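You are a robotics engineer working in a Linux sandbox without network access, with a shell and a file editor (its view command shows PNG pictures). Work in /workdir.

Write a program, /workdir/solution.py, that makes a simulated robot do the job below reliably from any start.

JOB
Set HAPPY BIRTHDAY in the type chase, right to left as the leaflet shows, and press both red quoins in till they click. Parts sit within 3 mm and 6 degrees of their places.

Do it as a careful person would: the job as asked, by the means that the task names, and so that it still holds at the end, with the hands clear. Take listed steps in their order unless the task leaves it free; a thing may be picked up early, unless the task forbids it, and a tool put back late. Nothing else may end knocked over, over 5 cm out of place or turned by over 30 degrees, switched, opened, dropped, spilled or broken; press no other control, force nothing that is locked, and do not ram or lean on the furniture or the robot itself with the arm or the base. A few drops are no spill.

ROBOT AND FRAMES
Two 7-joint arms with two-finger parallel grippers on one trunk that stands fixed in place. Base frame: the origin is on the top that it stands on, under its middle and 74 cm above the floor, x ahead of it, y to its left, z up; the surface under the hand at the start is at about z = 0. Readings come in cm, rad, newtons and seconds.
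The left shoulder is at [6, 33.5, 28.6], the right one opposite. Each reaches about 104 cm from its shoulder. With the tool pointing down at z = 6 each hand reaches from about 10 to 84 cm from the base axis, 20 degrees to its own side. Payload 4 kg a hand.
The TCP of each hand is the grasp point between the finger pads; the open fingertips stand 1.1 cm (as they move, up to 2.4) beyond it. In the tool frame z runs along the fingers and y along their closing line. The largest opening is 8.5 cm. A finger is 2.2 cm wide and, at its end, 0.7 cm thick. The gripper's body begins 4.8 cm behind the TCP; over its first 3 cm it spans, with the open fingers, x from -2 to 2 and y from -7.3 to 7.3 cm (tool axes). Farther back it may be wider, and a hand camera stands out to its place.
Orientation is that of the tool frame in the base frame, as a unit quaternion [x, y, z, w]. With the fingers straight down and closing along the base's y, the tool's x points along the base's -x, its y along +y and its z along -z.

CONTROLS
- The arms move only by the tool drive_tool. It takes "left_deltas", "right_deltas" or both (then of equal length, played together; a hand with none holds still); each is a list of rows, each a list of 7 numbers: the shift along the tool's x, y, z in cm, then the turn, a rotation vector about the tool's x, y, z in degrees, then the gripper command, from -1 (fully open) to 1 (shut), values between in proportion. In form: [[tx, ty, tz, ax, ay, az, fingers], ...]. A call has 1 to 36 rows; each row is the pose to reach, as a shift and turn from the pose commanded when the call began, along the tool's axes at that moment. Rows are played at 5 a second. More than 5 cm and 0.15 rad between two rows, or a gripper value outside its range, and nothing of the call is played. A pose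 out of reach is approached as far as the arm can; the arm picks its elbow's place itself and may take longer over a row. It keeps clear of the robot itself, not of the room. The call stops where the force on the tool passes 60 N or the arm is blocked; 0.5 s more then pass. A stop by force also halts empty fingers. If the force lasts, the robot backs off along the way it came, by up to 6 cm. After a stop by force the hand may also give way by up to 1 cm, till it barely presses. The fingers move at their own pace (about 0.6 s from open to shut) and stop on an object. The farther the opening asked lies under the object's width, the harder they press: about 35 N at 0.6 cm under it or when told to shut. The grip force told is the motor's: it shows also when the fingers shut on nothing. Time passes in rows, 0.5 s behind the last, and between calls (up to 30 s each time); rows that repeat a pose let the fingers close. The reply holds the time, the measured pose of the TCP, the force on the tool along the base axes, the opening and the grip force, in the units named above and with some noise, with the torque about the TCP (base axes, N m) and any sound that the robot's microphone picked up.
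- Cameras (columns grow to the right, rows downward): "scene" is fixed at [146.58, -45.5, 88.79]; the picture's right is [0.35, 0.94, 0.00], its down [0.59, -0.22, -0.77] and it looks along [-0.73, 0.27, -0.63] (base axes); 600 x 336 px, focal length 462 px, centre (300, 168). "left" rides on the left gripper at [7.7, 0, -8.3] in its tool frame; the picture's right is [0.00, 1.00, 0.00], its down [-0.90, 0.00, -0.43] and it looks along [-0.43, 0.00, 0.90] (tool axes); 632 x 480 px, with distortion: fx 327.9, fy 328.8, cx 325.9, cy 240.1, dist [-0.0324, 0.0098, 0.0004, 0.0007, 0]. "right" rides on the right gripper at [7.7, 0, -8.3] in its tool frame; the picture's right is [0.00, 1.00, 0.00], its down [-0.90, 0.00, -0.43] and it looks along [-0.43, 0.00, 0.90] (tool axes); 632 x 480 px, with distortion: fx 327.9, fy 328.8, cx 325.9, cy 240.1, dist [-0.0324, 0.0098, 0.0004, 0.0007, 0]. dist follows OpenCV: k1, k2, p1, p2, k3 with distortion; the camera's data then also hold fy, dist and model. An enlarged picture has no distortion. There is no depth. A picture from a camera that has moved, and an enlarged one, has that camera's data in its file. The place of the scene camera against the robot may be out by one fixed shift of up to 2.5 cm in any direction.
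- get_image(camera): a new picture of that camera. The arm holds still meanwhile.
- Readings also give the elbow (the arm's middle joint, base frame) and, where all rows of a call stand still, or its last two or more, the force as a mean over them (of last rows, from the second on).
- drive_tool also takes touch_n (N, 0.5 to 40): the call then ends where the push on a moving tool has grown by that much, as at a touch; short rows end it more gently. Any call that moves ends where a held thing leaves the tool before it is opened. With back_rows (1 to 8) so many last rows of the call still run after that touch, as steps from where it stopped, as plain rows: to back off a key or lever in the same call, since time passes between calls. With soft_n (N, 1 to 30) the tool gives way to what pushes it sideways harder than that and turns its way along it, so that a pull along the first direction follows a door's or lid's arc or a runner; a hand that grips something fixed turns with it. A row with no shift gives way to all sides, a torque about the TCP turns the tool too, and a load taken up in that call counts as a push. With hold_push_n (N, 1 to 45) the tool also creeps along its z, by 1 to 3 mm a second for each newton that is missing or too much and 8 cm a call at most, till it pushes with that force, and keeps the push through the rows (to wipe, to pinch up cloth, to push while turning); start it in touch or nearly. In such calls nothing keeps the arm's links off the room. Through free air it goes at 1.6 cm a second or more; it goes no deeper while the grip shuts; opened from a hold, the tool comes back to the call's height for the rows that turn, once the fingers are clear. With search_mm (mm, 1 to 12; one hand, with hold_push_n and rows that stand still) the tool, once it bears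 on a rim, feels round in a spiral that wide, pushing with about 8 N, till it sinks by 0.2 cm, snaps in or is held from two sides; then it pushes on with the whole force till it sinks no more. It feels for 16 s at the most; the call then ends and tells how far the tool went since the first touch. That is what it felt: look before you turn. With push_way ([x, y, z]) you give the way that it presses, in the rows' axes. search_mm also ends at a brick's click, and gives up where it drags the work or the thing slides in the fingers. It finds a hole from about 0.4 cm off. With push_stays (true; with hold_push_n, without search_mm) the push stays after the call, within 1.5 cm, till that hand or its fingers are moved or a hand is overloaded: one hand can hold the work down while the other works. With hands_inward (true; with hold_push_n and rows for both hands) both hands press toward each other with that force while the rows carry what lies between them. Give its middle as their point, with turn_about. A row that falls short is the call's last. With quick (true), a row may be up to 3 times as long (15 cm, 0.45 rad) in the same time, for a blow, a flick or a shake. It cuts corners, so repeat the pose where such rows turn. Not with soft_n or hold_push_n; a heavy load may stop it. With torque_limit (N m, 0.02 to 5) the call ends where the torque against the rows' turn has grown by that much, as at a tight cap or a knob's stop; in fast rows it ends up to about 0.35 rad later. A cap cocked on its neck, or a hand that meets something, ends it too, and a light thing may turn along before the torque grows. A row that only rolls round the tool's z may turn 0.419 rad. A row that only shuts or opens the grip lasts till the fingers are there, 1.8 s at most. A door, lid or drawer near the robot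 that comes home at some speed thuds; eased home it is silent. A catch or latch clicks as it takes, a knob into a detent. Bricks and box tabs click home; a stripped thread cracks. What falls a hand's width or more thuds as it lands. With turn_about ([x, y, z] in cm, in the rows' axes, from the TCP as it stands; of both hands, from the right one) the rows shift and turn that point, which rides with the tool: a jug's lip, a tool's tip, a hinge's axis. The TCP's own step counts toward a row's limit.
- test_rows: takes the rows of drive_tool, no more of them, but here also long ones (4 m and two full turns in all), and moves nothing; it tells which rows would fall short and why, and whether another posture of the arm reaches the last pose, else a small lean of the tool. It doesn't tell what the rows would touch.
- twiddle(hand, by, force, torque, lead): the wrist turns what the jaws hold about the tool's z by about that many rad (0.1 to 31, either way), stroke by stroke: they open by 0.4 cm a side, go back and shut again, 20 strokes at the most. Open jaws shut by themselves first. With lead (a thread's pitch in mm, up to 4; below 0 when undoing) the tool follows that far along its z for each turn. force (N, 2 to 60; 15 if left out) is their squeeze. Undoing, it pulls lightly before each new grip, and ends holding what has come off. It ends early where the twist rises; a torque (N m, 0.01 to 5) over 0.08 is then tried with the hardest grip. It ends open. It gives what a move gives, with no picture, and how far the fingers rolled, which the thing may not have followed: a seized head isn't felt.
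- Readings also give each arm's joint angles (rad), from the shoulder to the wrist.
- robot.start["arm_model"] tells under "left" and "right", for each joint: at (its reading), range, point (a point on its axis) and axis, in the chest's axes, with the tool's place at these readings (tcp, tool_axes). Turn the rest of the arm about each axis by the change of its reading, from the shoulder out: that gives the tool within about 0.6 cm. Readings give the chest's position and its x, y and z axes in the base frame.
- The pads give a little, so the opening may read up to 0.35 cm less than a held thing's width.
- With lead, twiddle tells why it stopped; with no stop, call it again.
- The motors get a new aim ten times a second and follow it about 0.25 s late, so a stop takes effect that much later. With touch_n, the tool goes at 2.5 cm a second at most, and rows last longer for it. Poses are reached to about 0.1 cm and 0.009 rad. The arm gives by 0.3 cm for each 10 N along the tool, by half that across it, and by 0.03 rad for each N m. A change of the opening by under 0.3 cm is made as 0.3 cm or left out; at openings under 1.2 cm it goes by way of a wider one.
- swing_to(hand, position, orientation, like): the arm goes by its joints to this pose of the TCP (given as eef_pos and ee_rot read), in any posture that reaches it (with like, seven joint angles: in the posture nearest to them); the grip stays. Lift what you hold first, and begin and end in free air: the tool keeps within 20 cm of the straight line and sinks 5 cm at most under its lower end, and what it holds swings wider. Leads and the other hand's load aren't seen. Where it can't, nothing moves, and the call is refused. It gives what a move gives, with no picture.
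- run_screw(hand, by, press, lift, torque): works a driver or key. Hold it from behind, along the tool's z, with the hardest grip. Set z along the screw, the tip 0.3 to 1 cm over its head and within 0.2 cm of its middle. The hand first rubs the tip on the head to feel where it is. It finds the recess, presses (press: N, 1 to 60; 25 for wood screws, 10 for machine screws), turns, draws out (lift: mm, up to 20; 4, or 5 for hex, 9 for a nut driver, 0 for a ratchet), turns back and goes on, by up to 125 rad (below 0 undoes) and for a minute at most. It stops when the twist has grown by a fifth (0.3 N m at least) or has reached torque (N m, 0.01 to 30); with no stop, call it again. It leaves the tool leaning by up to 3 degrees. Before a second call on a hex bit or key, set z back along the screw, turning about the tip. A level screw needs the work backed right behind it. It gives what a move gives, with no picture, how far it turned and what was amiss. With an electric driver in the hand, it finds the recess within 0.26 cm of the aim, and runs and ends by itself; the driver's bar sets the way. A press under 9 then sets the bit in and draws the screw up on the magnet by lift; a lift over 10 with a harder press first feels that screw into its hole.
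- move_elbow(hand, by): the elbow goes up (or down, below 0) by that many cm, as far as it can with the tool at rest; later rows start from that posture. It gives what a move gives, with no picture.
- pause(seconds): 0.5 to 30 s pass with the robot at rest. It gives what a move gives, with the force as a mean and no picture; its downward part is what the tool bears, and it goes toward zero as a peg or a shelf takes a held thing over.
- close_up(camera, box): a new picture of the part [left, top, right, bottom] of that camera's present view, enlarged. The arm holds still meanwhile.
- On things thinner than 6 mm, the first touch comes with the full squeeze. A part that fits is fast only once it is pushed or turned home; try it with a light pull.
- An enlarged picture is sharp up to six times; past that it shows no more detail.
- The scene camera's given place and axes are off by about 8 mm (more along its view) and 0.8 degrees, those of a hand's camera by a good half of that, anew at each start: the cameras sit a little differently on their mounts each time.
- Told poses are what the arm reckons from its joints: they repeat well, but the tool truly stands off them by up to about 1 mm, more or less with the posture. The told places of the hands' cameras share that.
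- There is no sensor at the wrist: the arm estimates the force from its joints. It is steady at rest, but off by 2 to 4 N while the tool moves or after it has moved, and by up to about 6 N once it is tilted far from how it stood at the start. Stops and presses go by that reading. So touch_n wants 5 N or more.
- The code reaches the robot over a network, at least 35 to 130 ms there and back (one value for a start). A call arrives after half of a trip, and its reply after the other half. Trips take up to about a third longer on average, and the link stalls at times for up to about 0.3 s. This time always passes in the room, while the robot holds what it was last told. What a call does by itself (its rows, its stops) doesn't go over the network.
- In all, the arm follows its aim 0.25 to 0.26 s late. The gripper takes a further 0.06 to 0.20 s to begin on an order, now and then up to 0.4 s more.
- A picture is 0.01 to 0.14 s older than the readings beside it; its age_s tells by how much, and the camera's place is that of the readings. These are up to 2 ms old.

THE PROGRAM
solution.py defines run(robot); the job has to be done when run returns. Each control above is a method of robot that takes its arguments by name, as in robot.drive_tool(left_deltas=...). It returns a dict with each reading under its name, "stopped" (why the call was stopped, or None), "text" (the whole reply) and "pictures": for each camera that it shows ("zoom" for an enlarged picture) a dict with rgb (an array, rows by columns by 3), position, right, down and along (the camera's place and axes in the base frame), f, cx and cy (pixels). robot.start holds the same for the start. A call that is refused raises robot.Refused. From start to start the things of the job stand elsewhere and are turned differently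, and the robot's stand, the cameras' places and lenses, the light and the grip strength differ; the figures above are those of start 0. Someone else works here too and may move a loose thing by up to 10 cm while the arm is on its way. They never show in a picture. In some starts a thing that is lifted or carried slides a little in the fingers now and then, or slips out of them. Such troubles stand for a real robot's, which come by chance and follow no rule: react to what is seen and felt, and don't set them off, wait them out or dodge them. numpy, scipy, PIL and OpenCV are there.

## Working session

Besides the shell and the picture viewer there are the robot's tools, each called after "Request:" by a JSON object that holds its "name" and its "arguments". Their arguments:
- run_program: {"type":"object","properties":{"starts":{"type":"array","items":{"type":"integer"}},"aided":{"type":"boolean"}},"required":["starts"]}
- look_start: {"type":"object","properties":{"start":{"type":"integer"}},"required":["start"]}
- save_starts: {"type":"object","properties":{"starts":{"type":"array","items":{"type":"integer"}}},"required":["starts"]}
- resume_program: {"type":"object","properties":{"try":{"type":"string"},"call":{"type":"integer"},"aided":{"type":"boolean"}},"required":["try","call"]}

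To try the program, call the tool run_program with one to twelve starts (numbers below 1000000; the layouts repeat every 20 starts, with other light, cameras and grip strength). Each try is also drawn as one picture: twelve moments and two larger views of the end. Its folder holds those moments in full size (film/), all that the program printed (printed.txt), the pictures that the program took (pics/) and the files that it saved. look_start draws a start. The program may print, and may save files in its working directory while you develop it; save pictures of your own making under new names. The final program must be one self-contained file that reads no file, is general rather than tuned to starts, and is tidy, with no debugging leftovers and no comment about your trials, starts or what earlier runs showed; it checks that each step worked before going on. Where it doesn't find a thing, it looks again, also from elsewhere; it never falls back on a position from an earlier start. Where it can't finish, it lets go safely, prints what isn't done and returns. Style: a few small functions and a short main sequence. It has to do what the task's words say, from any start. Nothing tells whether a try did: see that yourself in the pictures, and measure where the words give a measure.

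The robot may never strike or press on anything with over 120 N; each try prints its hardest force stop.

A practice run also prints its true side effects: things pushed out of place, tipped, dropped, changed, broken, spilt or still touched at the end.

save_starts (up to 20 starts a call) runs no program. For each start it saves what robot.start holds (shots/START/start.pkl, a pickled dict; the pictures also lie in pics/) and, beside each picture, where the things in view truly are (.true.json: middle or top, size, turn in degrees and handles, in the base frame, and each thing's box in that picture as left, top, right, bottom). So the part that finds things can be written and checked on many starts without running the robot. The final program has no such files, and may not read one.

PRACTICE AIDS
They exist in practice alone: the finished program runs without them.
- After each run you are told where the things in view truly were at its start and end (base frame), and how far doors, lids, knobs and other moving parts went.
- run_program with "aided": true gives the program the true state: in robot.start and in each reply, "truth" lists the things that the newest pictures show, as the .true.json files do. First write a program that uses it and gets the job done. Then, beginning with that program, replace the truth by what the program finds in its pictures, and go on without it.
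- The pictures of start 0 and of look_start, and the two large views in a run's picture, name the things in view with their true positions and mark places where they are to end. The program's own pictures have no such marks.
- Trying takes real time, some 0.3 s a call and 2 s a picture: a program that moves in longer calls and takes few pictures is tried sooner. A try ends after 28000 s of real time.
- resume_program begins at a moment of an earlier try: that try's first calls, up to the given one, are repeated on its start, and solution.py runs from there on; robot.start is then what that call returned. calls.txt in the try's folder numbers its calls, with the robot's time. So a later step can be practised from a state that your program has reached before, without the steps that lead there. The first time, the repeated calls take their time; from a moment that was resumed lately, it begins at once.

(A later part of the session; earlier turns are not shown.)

```bash
cd /workdir && cat src/a_head.py src/f_job.py
```

```text
"""Set HAPPY BIRTHDAY in the type chase and lock both lines with their quoins.

Lengths are in cm and angles in rad. A pose on the table is (x, y, yaw) in the base frame.
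The chase's own x points to its red arrows and its y to the short slot; a block stands
right when its yaw is that of the chase.
"""
import itertools
from collections import namedtuple
from contextlib import suppress
from dataclasses import dataclass, replace

import cv2
import numpy as np
from scipy import ndimage
from scipy.optimize import least_squares
from scipy.spatial.transform import Rotation as Rot

# ---------------------------------------------------------------- the things of the job

Line = namedtuple("Line", "names y length")
QUOIN = "quoin"
LINES = (Line((*"HAPPY", QUOIN), 2.8, 11.25), Line((*"BIRTHDAY", QUOIN), -2.8, 16.16))
CHASE_HALF, CHASE_TOP, SLOT_WIDTH, SLOT_FLOOR = np.array([11.0, 6.25]), 1.8, 2.45, 0.8
LEAFLET_HALF, LEAFLET_TOP, LEAFLET_LEAN = np.array([21.0, 9.65]), 26.5, 0.47
DEPTH, HEIGHT, RELIEF, CHAMFER = 2.4, 2.1, 0.22, 0.25
WIDTHS = {"H": 1.84, "A": 2.04, "P": 1.64, "Y": 1.95, "B": 1.76, "I": 1.0, "R": 1.78, "T": 1.69,
          "D": 1.9, "E": 1.5, "N": 1.97, QUOIN: 2.0}
SIZES = {name: np.array([width, DEPTH, HEIGHT]) for name, width in WIDTHS.items()}
SIZES[QUOIN] -= [0.06, 0.06, 0.1]
SYMMETRIC = ("I", QUOIN)
# Middle lines of each letter's strokes as it prints, as x, y, x, y, ... in mm.
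STROKES = {
    "H": ([-5.85, -11, -5.85, 11], [5.85, -11, 5.85, 11], [-5.85, .3, 5.85, .3]),
    "A": ([-7.3, -11, 0, 10.5, 7.3, -11], [-4.5, -3.1, 4.5, -3.1]),
    "P": ([-4.85, -11, -4.85, 11], [-4.85, 7.8, 1.2, 7.8, 3.8, 6.6, 4.8, 3.5, 3.8, .3, 1.2, -1, -4.85, -1]),
    "Y": ([-7.1, 11, 0, -.5, 7.1, 11], [0, -.5, 0, -11]),
    "B": ([-5.4, -11, -5.4, 11], [-5.4, 7.9, 1.5, 7.9, 3.9, 6.8, 4.5, 4.5, 3.6, 1.8, 1, .4, -5.4, .4],
          [1, .4, 4.2, -.8, 5.4, -3.7, 4.5, -6.6, 1.8, -7.9, -5.4, -7.9]),
    "I": ([0, -11, 0, 11],),
    "R": ([-5.7, -11, -5.7, 11], [1, -.6, 6.4, -11],
          [-5.7, 7.9, 1.3, 7.9, 4, 6.7, 4.9, 3.7, 3.8, .7, 1.2, -.6, -5.7, -.6]),
    "T": ([-6, 7.85, 6, 7.85], [0, 7.85, 0, -11]),
    "D": ([-6, -11, -6, 11], [-6, 7.85, 0, 7.85, 4.2, 5.8, 6, 0, 4.2, -5.8, 0, -7.85, -6, -7.85]),
    "E": ([-4.4, -11, -4.4, 11], [-4.4, 7.85, 4.8, 7.85], [-4.4, .3, 4.4, .3], [-4.4, -7.85, 4.8, -7.85]),
    "N": ([-6.6, -11, -6.6, 11], [6.6, -11, 6.6, 11], [-6, 9.5, 6, -9.5]),
}


@dataclass(eq=False)
class Part:
    """A block or quoin as last seen; name is None for a thing that couldn't be read."""
    name: str
    pose: np.ndarray
    base: float = 0.0
    misfit: float = 1.0
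    half: np.ndarray = None

    def __post_init__(self):
        if self.half is None:
            self.half = SIZES[self.name][:2] / 2 if self.name else np.array([1.4, 1.4])


class Trouble(Exception):
    """A step didn't work out."""


# ---------------------------------------------------------------- plane geometry

QUARTER, UP = np.pi / 2, np.array([0, 0, 1.0])


def spin(yaw):
    return np.array([[np.cos(yaw), -np.sin(yaw)], [np.sin(yaw), np.cos(yaw)]])


def to_world(pose, xy):
    return xy @ spin(pose[2]).T + pose[:2]


def to_local(pose, xy):
    return (xy - pose[:2]) @ spin(pose[2])


def at_height(xy, z):
    return np.concatenate([xy, np.full(np.shape(xy)[:-1], z)[..., None]], -1)


def wrap(angle):
    return (angle + np.pi) % (2 * np.pi) - np.pi


def apart(a, b):
    return np.linalg.norm(np.asarray(a)[..., :2] - np.asarray(b)[..., :2], axis=-1)


def grid(middle, half, step):
    """Points of a square, indexed by x and then y."""
    ticks = np.arange(-half, half + step / 2, step)
    return np.stack(np.meshgrid(ticks, ticks, indexing="ij"), -1) + middle[:2]


def outside(local, half):
    """How far points lie outside a centred rectangle; negative within."""
    return np.maximum(np.abs(local[..., 0]) - half[0], np.abs(local[..., 1]) - half[1])



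# ---------------------------------------------------------------- taking parts

# twist: the tool's yaw against the block's; shift: along the fingers' width; play: what the opening has to spare.
Grasp = namedtuple("Grasp", "arm twist lean shift play direct")
HOVER, TIGHT_ROOM, FARTHEST_ACROSS = 4.8 * UP, -1.0, 17.0


def tool_pose(grasp, pose, base):
    """Where the tool is when it has this grasp on a block that stands at a pose."""
    yaw, slant = pose[2] + grasp.twist, abs(np.sin(grasp.lean))
    turn = tool_turn(yaw, grasp.lean)
    pinch = at_height(to_world(np.r_[pose[:2], yaw], np.array([grasp.shift, 0])), base + 1.8 + 0.1 * slant)
    return pinch - turn.apply(UP * (1.75 - 0.55 * slant)), turn


def span(grasp, part):
    return 2 * np.abs([np.sin(grasp.twist), np.cos(grasp.twist)]) @ part.half


def hover_posture(grasp, pose, base):
    """The posture above a grasp, if both it and the grasp are in reach."""
    position, turn = tool_pose(grasp, pose, base)
    if position[1] * np.sign(grasp.arm.shoulder[1]) < -FARTHEST_ACROSS:
        return None
    low, high = (grasp.arm.posture(at, turn) for at in (position, position + HOVER))
    return None if low is None or high is None or np.abs(high - low).max() > 0.6 else high


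def is_clear(scene, grasp, part, gap=0.15, room=0.15):
    """Whether the hand, open and shut, keeps this gap from the other things and this room from the leaflet."""
    joints = grasp.arm.posture(*tool_pose(grasp, part.pose, part.base))
    hands = (grasp.arm.balls(joints, span(grasp, part) + play) for play in (grasp.play, -0.2))
    return joints is not None and all(scene.clearance(*hand, but=part) > gap and scene.room(*hand) > room for hand in hands)


def setting_grasps(scene):
    """Upright grasps that reach the next part's place, with the fingers clear of the side that meets the line."""
    index, name, x = scene.next_part()
    back = 1.25 - WIDTHS[name] / 2
    grasps = [Grasp(arm, twist, 0.0, -back * np.cos(twist), play, True)
              for arm, twist, play in itertools.product(scene.arms, (0, np.pi), (1.1, 0.6))]
    return [grasp for grasp in grasps if hover_posture(grasp, scene.in_line(index, x), SLOT_FLOOR) is not None]


def fetching_grasps(scene):
    """Any grasps that will do to carry a part to a better place."""
    twists, leans = np.radians(range(0, 360, 15)), np.radians([0, 15, 30, 42, 52, 60, -15, -32, -40, -47])
    holds = (0, 1.2), (0, 0.6), (0.6, 0.6), (-0.6, 0.6), (1.0, 0.6), (-1.0, 0.6)
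    return [Grasp(arm, twist, lean, shift, play, False)
            for arm, twist, lean, (shift, play) in itertools.product(scene.arms, twists, leans, holds)]


def ranked(scene, grasps, parts, room=0.15):
    """The pairs of grasp and part that are in reach and clear of other things, best first."""
    choices = []
    for grasp, part in itertools.product(grasps, parts):
        joints = hover_posture(grasp, part.pose, part.base)
        if joints is not None:
            awkward = 3 * abs(np.sin(2 * grasp.twist)) + abs(grasp.lean) + (grasp.play < 1) + 1.5 * part.base
            awkward += 0 if grasp.direct else 2 * grasp.shift ** 2
            choices.append((effort(scene, grasp.arm, joints, part.pose) + awkward, grasp, part))
    choices.sort(key=lambda choice: choice[0])
    yield from ((grasp, part) for _, grasp, part in choices if is_clear(scene, grasp, part, room=room))


def hover_over(scene, wished, parts):
    """Go above a wished grasp on one of the parts, else above any other; that grasp and the part."""
    others = fetching_grasps(scene)
    for grasps, room in ((wished, 0.15), (others, 0.15), (others, TIGHT_ROOM)):
        for grasp, part in itertools.islice(ranked(scene, grasps, parts, room), 40):
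            position, turn = tool_pose(grasp, part.pose, part.base)
            trial = np.r_[position, np.cos(2 * yaw_of(turn)), np.sin(2 * yaw_of(turn))]
            fresh = sum(np.linalg.norm(trial - earlier) < 0.6 for earlier in scene.tried) < 2
            if fresh and travel(scene, grasp.arm, hover_posture(grasp, part.pose, part.base)):
                scene.tried.append(trial)
                grasp.arm.open_to(span(grasp, part) + 2.2)
                return grasp, part
    for part in parts:
        part.name = None
    raise Trouble("no way was found to take the part")


def can_take(scene, grasp, part):
    arm = grasp.arm
    position, turn = tool_pose(grasp, part.pose, part.base)
    near = apart(position, arm.aim) < 3 and (turn * arm.turn.inv()).magnitude() < 0.3
    return near and is_clear(scene, grasp, part, 0.08, TIGHT_ROOM - 0.3) and arm.can_drive(position, turn)


def take(scene, grasp, part):
    """Go down from above a part, grip it and lift it; gently if it may be caught in the chase."""
    arm, opening = grasp.arm, span(grasp, part) + grasp.play
    position, turn = tool_pose(grasp, part.pose, part.base)
    arm.open_to(opening)
    arm.drive(position + 2 * UP, turn)
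    if arm.drive(position, step=0.4, touch=7) and arm.position[2] > position[2] + 0.35:
        raise Trouble("the fingers met something on the way down")
    arm.open_to(0)
    askew = grasp.direct and abs(arm.gap - DEPTH) > 0.07
    if arm.gap < EMPTY_GAP or askew or part.base > 0 and arm.drive(arm.position + 1.5 * UP, step=0.25, touch=30):
        arm.open_to(opening)
        raise Trouble("the part couldn't be gripped and lifted")
    arm.load = grasp, part
    scene.parts = [other for other in scene.parts if other is not part]
    arm.drive(position + HOVER)


def are_free(scene, spots, margin):
    """Which spots keep a margin from the chase and from the loose parts."""
    gaps = [outside(to_local(scene.chase, spots), CHASE_HALF)] + [apart(spots, part.pose) - 1.5 for part in scene.parts]
    return np.min(gaps, 0) > margin


def free_spots(scene):
    """Places of the table with room all round that haven't been tried yet, handiest first."""
    spots = MAP[::5, ::5][ndimage.distance_transform_edt(scene.table)[::5, ::5] * MAP_STEP > 4.5]
    spots = spots[are_free(scene, spots, 4.5) & (scene.visits(spots) == 0)]
    handy = np.abs(apart(spots, scene.arm.shoulder) - 50) < 17
    return spots[np.argsort(apart(spots, scene.arm.position) + 0.5 * apart(spots, scene.chase) + 100 * ~handy)]


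def suits(scene, part):
    """Whether a part can go straight into the chase from where it stands or, if unread, be rolled any way."""
    needs = [setting_grasps(scene)] if part.name else [rolling_grasps(scene, part, twist) for twist in SIDES]
    return all(any(ranked(scene, grasps, [part])) for grasps in needs)


def put_down(scene):
    """Put the held part on a free spot, if possible on one that suits what is to be done with it next."""
    arm, spots = scene.arm, free_spots(scene)[:120]
    grasp, part = arm.load
    for choosy, spot, twist in itertools.product((True, False), spots, (0, -0.4, 0.4, -0.9, 0.9, -1.6, 1.6, -2.4, 2.4)):
        moved = replace(part, pose=np.r_[spot, yaw_of(arm.turn) - grasp.twist + twist], base=0.0, misfit=1.0)
        joints = hover_posture(grasp, moved.pose, 0.0)
        if joints is None or choosy and not suits(scene, moved) or not is_clear(scene, grasp, moved):
            continue
        if travel(scene, arm, joints):
            scene.visited.append(spot)
            position, _ = tool_pose(grasp, moved.pose, 0.0)
            arm.drive(position + 3 * UP)
            if arm.drive(position - (0.1 if part.name else 1.0) * UP, step=0.4, touch=6):
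                if arm.position[2] > position[2] + 1.8:
                    raise Trouble("something stood where the part was to be put down")
            arm.open_to(arm.gap + 1.4)
            scene.parts.append(replace(moved, name=None) if grasp.direct else moved)
            return arm.drive(position + HOVER)
    raise Trouble("no place was found to put the part down")


# ---------------------------------------------------------------- putting right what lies astray

SIDES = np.arange(4) * QUARTER


def side_views(scene, stray):
    """Slanting views of as many sides of a thing as can be seen, by the twist toward each side."""
    views = {}
    for twist in SIDES:
        way = stray.pose[2] + twist
        if any(aim_camera(scene, stray.pose, 22, yaws=[yaw], leans=[lean]) for yaw, lean in ((way + np.pi, -0.45), (way, 1.0))):
            views[twist] = scene.arm.look()
    return views


def inked_side(views, stray):
    """The twist toward the side with the letter: the darkest one, or one that wasn't seen if the others are bare."""
    return min(SIDES, key=lambda twist: darkest_on_side(views[twist], stray, twist) if twist in views else 0.4)


def rolling_grasps(scene, stray, twist):
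    """Leaning grasps on a lying block that bring one side up when they lean a quarter turn the other way."""
    shift = np.abs([np.cos(twist), np.sin(twist)]) @ stray.half - 0.45
    return [Grasp(arm, twist + back, np.radians(lean), shift * np.cos(back), 1.2, False)
            for arm, (back, lean) in itertools.product(scene.arms, ((0, 60), (np.pi, -30)))]


def pick_up_stray(scene, stray):
    """Take a thing that lies astray; where there is room, so that its top comes up as it is put down."""
    scene.parts.remove(stray)
    rolling, heights = [], (0.8, 2.15) if stray.base else (-0.7, -0.4, -0.25, 0.8)
    if any(covers(stray, part) for part in scene.set_parts()):
        heights = heights[1:]
    views = side_views(scene, stray) if are_free(scene, stray.pose[:2], 3) else {}
    if len(views) > 1 and all(is_red(view, stray.pose, HEIGHT / 2) for view in views.values()):
        turn = quoin_attitude(views.values(), stray.pose)
        x, y, z = turn.apply(UP)
        if z > 0.5:
            return scene.parts.append(Part(QUOIN, np.r_[stray.pose[:2], yaw_of(turn)], misfit=0.0))
        rolling = rolling_grasps(scene, stray, QUARTER * round((np.arctan2(y, x) - stray.pose[2]) / QUARTER))
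    elif len(views) > 1:
        rolling = rolling_grasps(scene, stray, inked_side(views, stray))
    grasp, part = hover_over(scene, rolling, [replace(stray, base=base) for base in heights])
    take(scene, grasp, part)
    if grasp in rolling:
        grasp.arm.load = grasp._replace(lean=grasp.lean - np.sign(grasp.lean) * QUARTER), part


def seek(scene):
    """Look at the least known thing or part of the table. Pick up what lies on the chase or still can't be read."""
    regions = MAP[::40, ::40][scene.table[::40, ::40]]
    places = [(2.5, spot) for spot in regions if scene.inside(spot) > 8 and spot[0] > 10]
    places += [(-100 * part.base, part.pose) for part in scene.parts if not is_sure(part)]
    _, spot = min(places, key=lambda place: place[0] + scene.visits(place[1]) + apart(place[1], scene.arm.position) / 25)
    stray = look_down(scene, spot)
    if stray and (stray.base or scene.visits(stray.pose) > 1):
        pick_up_stray(scene, stray)


# ---------------------------------------------------------------- setting parts

SIDEWAYS = [(0, dy) for dy in (0, 0.1, -0.1, 0.2, -0.2, 0.05, -0.05, 0.3, -0.3)]
ALL_ROUND = sorted(itertools.product((0, -0.15, 0.15, -0.3, 0.3), (0, 0.1, -0.1)), key=np.linalg.norm)


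def lower_into_slot(scene, grasp, index, x, nudges, above):
    """Feel the held part into the slot from some height above its seat, trying a little aside if it won't go."""
    arm = grasp.arm
    for dx, dy in nudges:
        seat, turn = tool_pose(grasp, scene.in_line(index, x + dx, arm.sideways + dy), SLOT_FLOOR)
        arm.drive(seat + (above + 0.2) * UP, turn)
        arm.drive(seat + above * UP + np.r_[(seat - arm.position)[:2], 0])
        arm.drive(np.r_[arm.aim[:2], seat[2] - 0.5], step=0.25, touch=7)
        if arm.position[2] < seat[2] + 0.65:
            arm.sideways += dy + spin(scene.chase[2])[:, 1] @ (arm.position - seat)[:2] / 2
            return x + dx
        arm.drive(np.r_[arm.aim[:2], seat[2] + above + 0.2])
    raise Trouble("the part didn't go into the slot")


def set_letter(scene, grasp, index, x):
    """Lower the held letter behind the line and slide it toward the arrow until they meet."""
    arm = grasp.arm
    lower_into_slot(scene, grasp, index, x - 0.7, SIDEWAYS, 1.5)
    goal, _ = tool_pose(grasp, scene.in_line(index, x + 1.3), 0.0)
    way = at_height(spin(scene.chase[2])[:, 0], 0.0)
    arm.drive(arm.position + 0.15 * UP)
    arm.drive(arm.aim + way * (way @ (goal - arm.aim)), step=0.1, touch=6)
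    return x


def set_quoin(scene, grasp, index):
    """Lower the held quoin into the middle of the gap that the letters leave."""
    return lower_into_slot(scene, grasp, index, (scene.ends()[index] - LINES[index].length / 2) / 2, ALL_ROUND, 2.5)


def press_quoin(scene, index):
    """Press on the line's quoin with shut fingers, harder and harder until it clicks."""
    arm = scene.arm
    for aside in (0.55, 0.85):
        if arm.clicked:
            return
        top = at_height(scene.in_line(index, aside - LINES[index].length / 2)[:2], SLOT_FLOOR + HEIGHT + FINGERTIP)
        arm.open_to(0)
        arm.drive(top + UP)
        arm.drive(top - 0.6 * UP, step=0.25, touch=6)
        while not arm.clicked and np.linalg.norm(arm.force) < 50 and arm.aim[2] > top[2] - 4.5:
            arm.drive(arm.aim - 0.2 * UP)
        arm.drive(top + HOVER)
    if not arm.clicked:
        raise Trouble("the quoin didn't click")


def set_part(scene, grasp):
    """Carry the held part to the chase, set it, see that it stands there, and press it home if it is a quoin."""
    arm, (index, name, x) = grasp.arm, scene.next_part()
    joints = hover_posture(grasp, scene.in_line(index, x), SLOT_FLOOR)
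    if joints is None or not travel(scene, arm, joints):
        raise Trouble("no way was found to the chase")
    if not measure_chase(scene, arm.look()):
        raise Trouble("the chase's edges weren't seen")
    arm.clicked = False
    x = set_quoin(scene, grasp, index) if name == QUOIN else set_letter(scene, grasp, index, x)
    arm.open_to(DEPTH + 1.0)
    arm.drive(arm.aim + HOVER)
    pose = seen_in_slot(arm.look(), Part(name, scene.in_line(index, x)))
    if pose is None:
        raise Trouble(f"the {name} isn't in its place")
    if name == QUOIN:
        press_quoin(scene, index)
    scene.lines[index].append(to_local(scene.chase, pose[:2])[0])


def bring(scene, name):
    """Hover over a part with this name, measure it afresh and take it; set it if it could be taken upright."""
    grasp, expected = hover_over(scene, setting_grasps(scene), [part for part in scene.parts if part.name == name])
    fresh = observe(scene, grasp.arm.look(), expected.pose)
    expected.name = None
    part = next((part for part in fresh if part.name == name and can_take(scene, grasp, part)), None)
    if part:
        take(scene, grasp, part)
        if grasp.direct:
            set_part(scene, grasp)


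# ---------------------------------------------------------------- the job

STEPS_FOR_A_PART = 80


def rise(arm):
    if arm.aim[2] < 9:
        arm.drive(np.r_[arm.aim[:2], 9.2])


def set_next_part(scene):
    """Work until the next part stands in its line. After a mishap, look where it happened and at the chase."""
    count = len(scene.set_parts())
    scene.tried, scene.visited, places, reason = [], [], [], "it wasn't found"
    for _ in range(STEPS_FOR_A_PART):
        _, name, _ = scene.next_part()
        try:
            if places:
                rise(scene.arm)
            if scene.arm.load:
                put_down(scene)
            elif places:
                look_down(scene, places.pop(0))
            elif any(part.base for part in scene.parts) or all(part.name != name for part in scene.parts):
                seek(scene)
            else:
                bring(scene, name)
        except Trouble as trouble:
            places, reason = [scene.arm.position, scene.chase], trouble
            scene.doubts_quoins |= name == QUOIN
        if len(scene.set_parts()) > count:
            return
    raise Trouble(f"the {name} couldn't be set: {reason}")


def leave(scene):
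    """Put down whatever is still held and move both arms out of the work."""
    with suppress(Trouble):
        rise(scene.arm)
        if scene.arm.load:
            put_down(scene)
    for arm in scene.arms:
        with suppress(Trouble):
            park(scene, arm)


def run(robot):
    scene = Scene(robot)
    names = [name for line in LINES for name in line.names]
    try:
        survey(scene)
        for arm in sorted(scene.arms, key=lambda arm: apart(arm.shoulder, scene.leaflet)):
            calibrate(scene, arm)
        for _ in names:
            set_next_part(scene)
    except (Trouble, robot.Refused) as trouble:
        print(f"Not done ({trouble}). Still to set:", *names[len(scene.set_parts()):])
    leave(scene)
```

```bash
cd /workdir && cat src/b_view.py src/c_find.py
```

```text
# ---------------------------------------------------------------- pictures

def table_colour(rgb):
    pixels = cv2.resize(rgb, None, fx=0.125, fy=0.125, interpolation=cv2.INTER_AREA).reshape(-1, 3).astype(float)
    green = (pixels[:, 1] - np.maximum(pixels[:, 0], pixels[:, 2])) / (pixels.sum(1) + 150)
    return np.median(pixels[green >= np.percentile(green, 90) - 0.008], 0)


class View:
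    """A picture in shares of the table's colour. mount corrects the camera's told place and axes."""

    def __init__(self, picture, mount, white=None):
        self.picture = picture
        self.white = table_colour(picture["rgb"]) if white is None else white
        self.colours = (picture["rgb"] / self.white).astype(np.float32)
        self.remount(mount)

    def remount(self, mount):
        told = Rot.from_matrix(np.column_stack([self.picture[key] for key in ("right", "down", "along")]))
        self.eye = self.picture["position"] + told.apply(mount[:3])
        self.axes = (told * Rot.from_rotvec(mount[3:])).as_matrix()

    def pixels(self, xy, z):
        camera = self.picture
        ray = (at_height(xy, z) - self.eye) @ self.axes
        x, y = np.moveaxis(ray[..., :2] / np.maximum(ray[..., 2:], 1e-3), -1, 0).clip(-2, 2)
        k1, k2, p1, p2, k3 = camera.get("dist", np.zeros(5))
        r2 = x * x + y * y
        swell = 1 + r2 * (k1 + r2 * (k2 + r2 * k3))
        u = x * swell + 2 * p1 * x * y + p2 * (r2 + 2 * x * x)
        v = y * swell + 2 * p2 * x * y + p1 * (r2 + 2 * y * y)
        return np.stack([camera["cx"] + camera["f"] * u, camera["cy"] + camera.get("fy", camera["f"]) * v], -1)

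    def shows(self, xy, z, margin=0.0):
        at, border = self.pixels(xy, z), margin * self.scale(xy)[..., None]
        return ((at > border) & (at < self.colours.shape[1::-1] - border)).all(-1)

    def scale(self, xy):
        """Pixels per cm at points of the table."""
        return self.picture["f"] / np.linalg.norm(at_height(xy, HEIGHT) - self.eye, axis=-1)

    def sample(self, xy, z):
        """Red, green and blue at a sheet of points; black outside the picture."""
        at = (self.pixels(xy, z) - 0.5).astype(np.float32)
        return np.moveaxis(cv2.remap(self.colours, at, None, cv2.INTER_LINEAR), -1, 0)

    def along_rays(self, xy, z, new_z):
        return self.eye[:2] + (xy - self.eye[:2]) * (self.eye[2] - new_z) / (self.eye[2] - z)


def is_table(colours):
    red, green, blue = ndimage.gaussian_filter(colours, (0, 1, 1))
    return (np.abs(red - blue) < 0.12 * green) & (red + blue < 2.11 * green) & (green > 0.33)


def warmth(colours):
    """High on wood and on red; near zero on the table, the chase, ink and the fingers."""
    return colours[0] - colours[2]


# ---------------------------------------------------------------- reading blocks

def letter_distances(name):
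    """Distance from the mirrored letter's outline on a 0.2 mm grid, negative on the ink."""
    ink = np.zeros((201, 201), np.uint8)
    for stroke in STROKES[name]:
        points = np.reshape(stroke, (-1, 2))[:, ::-1] * [5, -5] + 100
        cv2.polylines(ink, [np.int32(points * 16)], False, 1, 16, shift=4)
    ink[:, :53] = ink[:, 148:] = 0
    return 0.02 * (ndimage.distance_transform_edt(1 - ink) - ndimage.distance_transform_edt(ink))


LETTERS = {name: letter_distances(name) for name in STROKES}


def box_outline(top, foot, half):
    """How far rays pass from a box, given where they cross the planes of its top and foot."""
    middle, run = (top + foot) / 2, (top - foot) / 2
    (x, y), (dx, dy) = np.moveaxis(middle, -1, 0), np.moveaxis(run, -1, 0)
    across = (np.abs(x * dy - y * dx) - half[0] * np.abs(dy) - half[1] * np.abs(dx)) / (np.hypot(dx, dy) + 1e-6)
    return np.maximum((np.abs(middle) - np.abs(run) - half).max(-1), across)


def draw_block(view, xy, name, pose, base, blur):
    """The shares that top, two sides, the sides' shading and the letter take of points in the plane of the top."""
    def cover(distance):
        return 0.5 - 0.5 * np.tanh(distance / blur)

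    half, height = SIZES[name][:2] / 2, SIZES[name][2]
    top, above = (to_local(pose, view.along_rays(xy, base + HEIGHT, base + height + up)) for up in (0, 1))
    rise = above - top
    face = cover(outside(top, half))
    sides = cover(box_outline(top, top - (height - CHAMFER) * rise, half)) - face
    past = (np.abs(top) - half) * np.abs(rise[..., ::-1])
    flank = cover((past[..., 1] - past[..., 0]) / (np.linalg.norm(rise, axis=-1) + 1e-6))
    shading = ((np.abs(top) - half) / (height * np.abs(rise) + 1e-6)).max(-1).clip(0, 1)
    ink = np.zeros_like(face)
    if name in LETTERS:
        cells = [np.moveaxis(top + up * rise, -1, 0) * 50 + 100 for up in (0, RELIEF / 2, RELIEF)]
        ink = cover(np.min([ndimage.map_coordinates(LETTERS[name], at, order=1, cval=2) for at in cells], 0))
    return np.stack([face * (1 - ink), sides * flank, sides * (1 - flank), sides * shading, ink], -1)


def patch(view, middle, z, step):
    """Points of a square round a block, and the picture's warmth there."""
    xy = grid(middle, 3.2, 0.04)
    every = round(step / 0.04)
    seen = ndimage.uniform_filter(warmth(view.sample(xy, z)), every | 1)
    return xy[::every, ::every], seen[::every, ::every]


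def guess_blocks(view, spot, base, names):
    """The likeliest names and poses for the thing at a spot."""
    xy, seen = patch(view, view.along_rays(spot, base + HEIGHT / 2, base + HEIGHT), base + HEIGHT, 0.16)
    guesses = []
    for name, yaw in itertools.product(names, np.radians(range(0, 360, 15))):
        drawn = draw_block(view, xy[4:-4, 4:-4], name, np.r_[spot, yaw], base, 0.16) @ [1, 0.8, 0.8, -0.2, 0.15]
        scores = cv2.matchTemplate(seen, drawn.astype(np.float32), cv2.TM_CCOEFF_NORMED)
        cell = np.unravel_index(scores.argmax(), scores.shape)
        guesses.append((scores.max(), name, np.r_[spot + (np.array(cell) - 4) * 0.16, yaw]))
    chosen = []
    for _, name, pose in sorted(guesses, key=lambda guess: -guess[0]):
        if len(chosen) < 5 and not any(name == n and abs(wrap(pose[2] - p[2])) < 0.6 for n, p in chosen):
            chosen.append((name, pose))
    return chosen


def fit_block(view, name, pose, base, top_only=False):
    """Shift and turn a block's drawing until it matches the picture; misfit is the share left unexplained."""
    xy, seen = patch(view, view.along_rays(pose[:2], base + HEIGHT / 2, base + HEIGHT), base + HEIGHT, 0.08)
    top = to_local(pose, xy)
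    foot = top if top_only else to_local(pose, view.along_rays(xy, base + HEIGHT, base))
    half = SIZES[name][:2] / 2
    near = outside(top, half) < 0 if top_only else box_outline(top, foot, half) < 0.6
    xy, seen, blur = xy[near], seen[near], np.hypot(0.06, 1.1 / view.scale(pose[:2]))

    def paint(pose):
        shares = np.column_stack([draw_block(view, xy, name, pose, base, blur), np.ones(len(xy))])
        colours = np.linalg.lstsq(shares, seen, rcond=1e-3)[0]
        return shares @ colours - seen, colours[:-1] + colours[-1]

    fit = least_squares(lambda pose: paint(pose)[0], pose, max_nfev=12, xtol=1e-4)
    face, *_, ink = paint(fit.x)[1]
    misfit = 2 * fit.cost / (len(seen) * seen.var() + 1e-9)
    return Part(name, fit.x, base, misfit if name == QUOIN or ink < face / 2 else 1.0)


def is_red(view, spot, z):
    red, green, _ = view.sample(grid(spot, 0.5, 0.1), z).mean((1, 2))
    return red > 1.9 * green


def read_block(view, spot, base=0.0):
    names = [QUOIN] if is_red(view, spot, base + HEIGHT / 2) else LETTERS
    fits = [fit_block(view, name, pose, base) for name, pose in guess_blocks(view, spot, base, names)]
    return min(fits, key=lambda part: part.misfit)


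def warm_spots(view):
    """Middles of block-sized things of wood or red that have table round them."""
    step = 0.25
    xy = grid(view.eye, min(75, 2.5 * view.eye[2]), step)
    colours = view.sample(xy, HEIGHT / 2)
    warm = (ndimage.gaussian_filter(warmth(colours), 0.6) > 0.14).astype(np.uint8)
    warm = cv2.morphologyEx(warm, cv2.MORPH_CLOSE, np.ones((4, 4), np.uint8))
    mass = ndimage.gaussian_filter(warm.astype(float), 0.8 / step)
    ring = np.abs(apart(grid(np.zeros(2), 4, step), [0, 0]) - 3.3) < 0.4
    bare = cv2.filter2D(is_table(colours).astype(np.float32), -1, ring / ring.sum())
    peaks = (mass == ndimage.maximum_filter(mass, 11)) & (mass > 0.25) & (bare > 0.35)
    return [spot for spot in xy[peaks] if view.shows(spot, HEIGHT / 2, margin=2.0)]


def shows_bare_table(view, part):
    return is_table(view.sample(grid(part.pose, 0.4, 0.2), part.base + HEIGHT / 2)).all()


def hides(view, xy, z, part):
    """Which points of the plane at height z a part covers in the view."""
    top, foot = (to_local(part.pose, view.along_rays(xy, z, part.base + up)) for up in (HEIGHT + RELIEF, 0))
    return box_outline(top, foot, part.half) < 0.15


def footprint(view, chase, outline):
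    """The thing whose outline is seen at the height of the chase's top. One that has sunk into a slot spans it."""
    centre, sides, angle = cv2.minAreaRect(np.float32(outline))
    local = to_local(chase, np.array(centre))
    base = CHASE_TOP * (outside(local, CHASE_HALF) < 0)
    if slot_distance(local) < 0:
        middle = to_world(chase, np.array([local[0], np.sign(local[1]) * LINES[0].y]))
        return Part(None, np.r_[middle, chase[2]], base, half=np.array([np.ptp(to_local(chase, outline)[:, 0]) / 2, 1.8]))
    middle = view.along_rays(np.array(centre), CHASE_TOP, base + HEIGHT / 2)
    return Part(None, np.r_[middle, np.radians(angle)], base, half=np.array(sides) / 2)


def unknown_things(view, chase, middle, known):
    """The block-sized things of wood or red near a place, leaving out the known parts."""
    xy = grid(middle, 14, 0.08)
    colours = ndimage.gaussian_filter(view.sample(xy, CHASE_TOP), (0, 1, 1))
    in_slot = slot_distance(to_local(chase, xy)) < 0.2
    mask = (warmth(colours) > 0.3) | (warmth(colours) > 0.16) & (~in_slot | (colours[0] > 0.85))
    for part in known:
        mask &= ~hides(view, xy, CHASE_TOP, part)
    for operation in (cv2.MORPH_CLOSE, cv2.MORPH_OPEN):
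        mask = cv2.morphologyEx(np.uint8(mask), operation, cv2.getStructuringElement(cv2.MORPH_ELLIPSE, (9, 9)))
    contours = cv2.findContours(mask, cv2.RETR_EXTERNAL, cv2.CHAIN_APPROX_NONE)[0]
    outlines = [xy[contour[:, 0, 1], contour[:, 0, 0]] for contour in contours]
    things = [footprint(view, chase, outline) for outline in outlines if cv2.contourArea(np.float32(outline)) > 1.2]
    return [thing for thing in things if thing.half.max() < 3.5]


def darkest_on_side(view, part, twist):
    """How bright and warm the darkest tenth of one side of a lying block is."""
    out, wide = np.roll(part.half, round(twist / QUARTER))
    across, z = np.meshgrid(np.linspace(-0.6, 0.6, 25) * wide, np.linspace(0.4, 1.4, 21))
    xy = to_world(part.pose + [0, 0, twist], np.stack([np.full_like(across, out - 0.1), across], -1))
    colours = ndimage.gaussian_filter(view.sample(xy, z), (0, 1, 1))
    return np.percentile(colours[0] + warmth(colours), 10)


def quoin_attitude(views, pose):
    """How a quoin lies, judged by the way its tapered foot shapes its outlines in the views."""
    half, ways, xy = SIZES[QUOIN] / 2, spin(np.radians(range(0, 360, 10)))[0], grid(pose, 3.2, 0.04)
    corners = [(x * (half[0] - inset), y * (half[1] - inset), z) for x in (-1, 1) for y in (-1, 1)
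               for inset, z in ((0.08, 1), (0, 0.92), (0, -0.5), (CHAMFER, -1))]
    outlines = []
    for view in views:
        red, green, _ = view.sample(xy, half[2])
        pieces, _ = ndimage.label(ndimage.binary_opening(red > 1.4 * green, iterations=3))
        outlines.append((xy[pieces == pieces[len(xy) // 2, len(xy) // 2]] @ ways).max(0))

    def errors(pose, turn):
        points = turn.apply(corners)
        ground, z = to_world(pose, points[:, :2]), points[:, 2:] - points[:, 2].min()
        misses = np.array([(view.along_rays(ground, z, half[2]) @ ways).max(0) for view in views]) - outlines
        misses -= 0.85 * misses @ np.linalg.pinv(ways) @ ways
        return (misses - misses.mean()).ravel()

    fits = [(least_squares(errors, pose, args=(turn,), max_nfev=6), turn) for turn in Rot.create_group("O")]
    fit, turn = min(fits, key=lambda pair: pair[0].cost)
    return Rot.from_euler("z", fit.x[2]) * turn


# ---------------------------------------------------------------- finding the chase and the leaflet

MAP_STEP = 0.5
MAP = grid(np.array([50.0, 0.0]), 68, MAP_STEP)


def map_layers(views, z):
    """Where any of the views shows table, and where wood, in the plane at height z."""
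    samples = [view.sample(MAP, z) for view in views]
    return np.float32([np.any([is_table(colours) for colours in samples], 0),
                       np.any([warmth(colours) > 0.12 for colours in samples], 0)])


def best_place(layers, stencil, size, yaws):
    """The score and the pose at which a stencil of weights agrees best with the map's layers."""
    found = []
    for yaw in yaws:
        weights = stencil(grid(np.zeros(2), size, MAP_STEP) @ spin(yaw))
        scores = sum(cv2.filter2D(layer, -1, np.float32(weight), borderType=cv2.BORDER_CONSTANT)
                     for layer, weight in zip(layers, weights))
        found.append((scores.max(), np.r_[MAP.reshape(-1, 2)[scores.argmax()], yaw]))
    return max(found, key=lambda place: place[0])


def share(mask):
    return mask / mask.sum()


def slot_distance(local):
    return np.min([outside(local - [0, line.y], (line.length / 2, SLOT_WIDTH / 2)) for line in LINES], 0)


def find_chase(views):
    def stencil(local):
        rim, slots = outside(local, CHASE_HALF), slot_distance(local) < 0
        return share((rim > 0) & (rim < 2)) - share(rim < 0), share(slots) - share((rim < 0) & ~slots)

    score, pose = best_place(map_layers(views, CHASE_TOP), stencil, 16, np.radians(range(0, 360, 4)))
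    return pose if score > 1.0 else None


def find_leaflet(table, chase):
    """The pose of the leaflet's foot, with its y pointing away from the chase."""
    def stencil(local):
        rim = outside(local, LEAFLET_HALF)
        front = local[..., 1] < -LEAFLET_HALF[1]
        beside = (local[..., 1] < 0) & ~front
        edge = (rim > 0) & (rim < 3)
        return [share(edge & front) + 0.7 * share(edge & beside) - 2 * share(rim < 0) - share((rim < 0) & (rim > -2))]

    return best_place([table], stencil, 28, chase[2] + np.radians(range(-60, 61, 2)))[1]


def chase_edges(ends):
    """Points on the edges of the plate and of its slots' empty parts, with normals that point off the plate."""
    points, normals = [], []
    frames = [(0.0, CHASE_HALF, 1, np.inf)]
    frames += [(line.y, np.array([line.length, SLOT_WIDTH]) / 2, -1, end) for line, end in zip(LINES, ends)]
    for (y, half, facing, end), axis, side in itertools.product(frames, (0, 1), (-1, 1)):
        across, along = np.eye(2)[axis], np.eye(2)[1 - axis]
        for step in np.arange(0.5 - half[1 - axis], half[1 - axis] - 0.45, 0.25):
            point = side * half * across + step * along + [0, y]
            if end > half[0] - 0.5 or point[0] < end - 1.5:
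                points.append(point)
                normals.append(facing * side * across)
    return np.array(points), np.array(normals)


def trace_edges(view, pose, points, normals, reach):
    """The edge points that the view shows, their normals, and the camera's rays to where each is seen."""
    ticks = np.arange(-reach - 0.2, reach + 0.2, 0.02)
    xy = to_world(pose, points[:, None] + ticks[:, None] * normals[:, None])
    _, green, blue = view.sample(xy, CHASE_TOP)
    grey = blue - green
    drop = -ndimage.gaussian_filter1d(grey, 3 + 4 * reach, axis=1, order=1)
    rows, at = np.arange(len(points)), drop[:, 10:-10].argmax(1) + 10
    before, after = (ndimage.uniform_filter1d(grey, 7, axis=1)[rows, at + shift] for shift in (-7, 7))
    good = (before > 0.07) & (before - after > 0.06) & view.shows(xy[:, [0, -1]], CHASE_TOP).all(1)
    rays = (at_height(xy[rows, at], CHASE_TOP) - view.eye) @ view.axes
    return points[good], normals[good], rays[good]


def edge_errors(view, pose, points, normals, rays):
    rays = rays @ view.axes.T
    seen = view.eye[:2] + rays[:, :2] * (CHASE_TOP - view.eye[2]) / rays[:, 2:]
    return ((to_local(pose, seen) - points) * normals).sum(1)


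def fit_chase(views, pose, ends, mount=None):
    """Fit the chase's pose to its edges and, if one is given, the camera's mount too. None if they don't match."""
    edges = chase_edges(ends)
    prior = np.r_[[1e-3] * 3, [0.1] * 3, [8.0] * 3]
    values = np.r_[pose, [] if mount is None else mount]

    def errors(values, traces):
        if mount is not None:
            for view in views:
                view.remount(values[3:])
        misses = [edge_errors(view, values[:3], *trace) for view, trace in zip(views, traces)]
        return np.concatenate(misses + [(values - np.r_[pose, np.zeros(6)][:len(values)]) * prior[:len(values)] / 10])

    for reach in (0.6, 0.25, 0.15) if mount is None else (1.3, 0.6, 0.25, 0.15):
        traces = [trace_edges(view, values[:3], *edges, reach) for view in views]
        values = least_squares(errors, values, args=(traces,), loss="cauchy", f_scale=reach / 5, x_scale="jac").x
    matched = np.abs(errors(values, traces)[:-len(values)]) < 0.06
    normals = np.concatenate([trace[1] for trace in traces])[matched]
    at_ends, at_sides = np.abs(normals).sum(0) / len(views)
    if at_ends < 6:
        values[:2] = to_world(pose, to_local(pose, values[:2]) * [0, 1])
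    return values if at_sides > 50 else None
```

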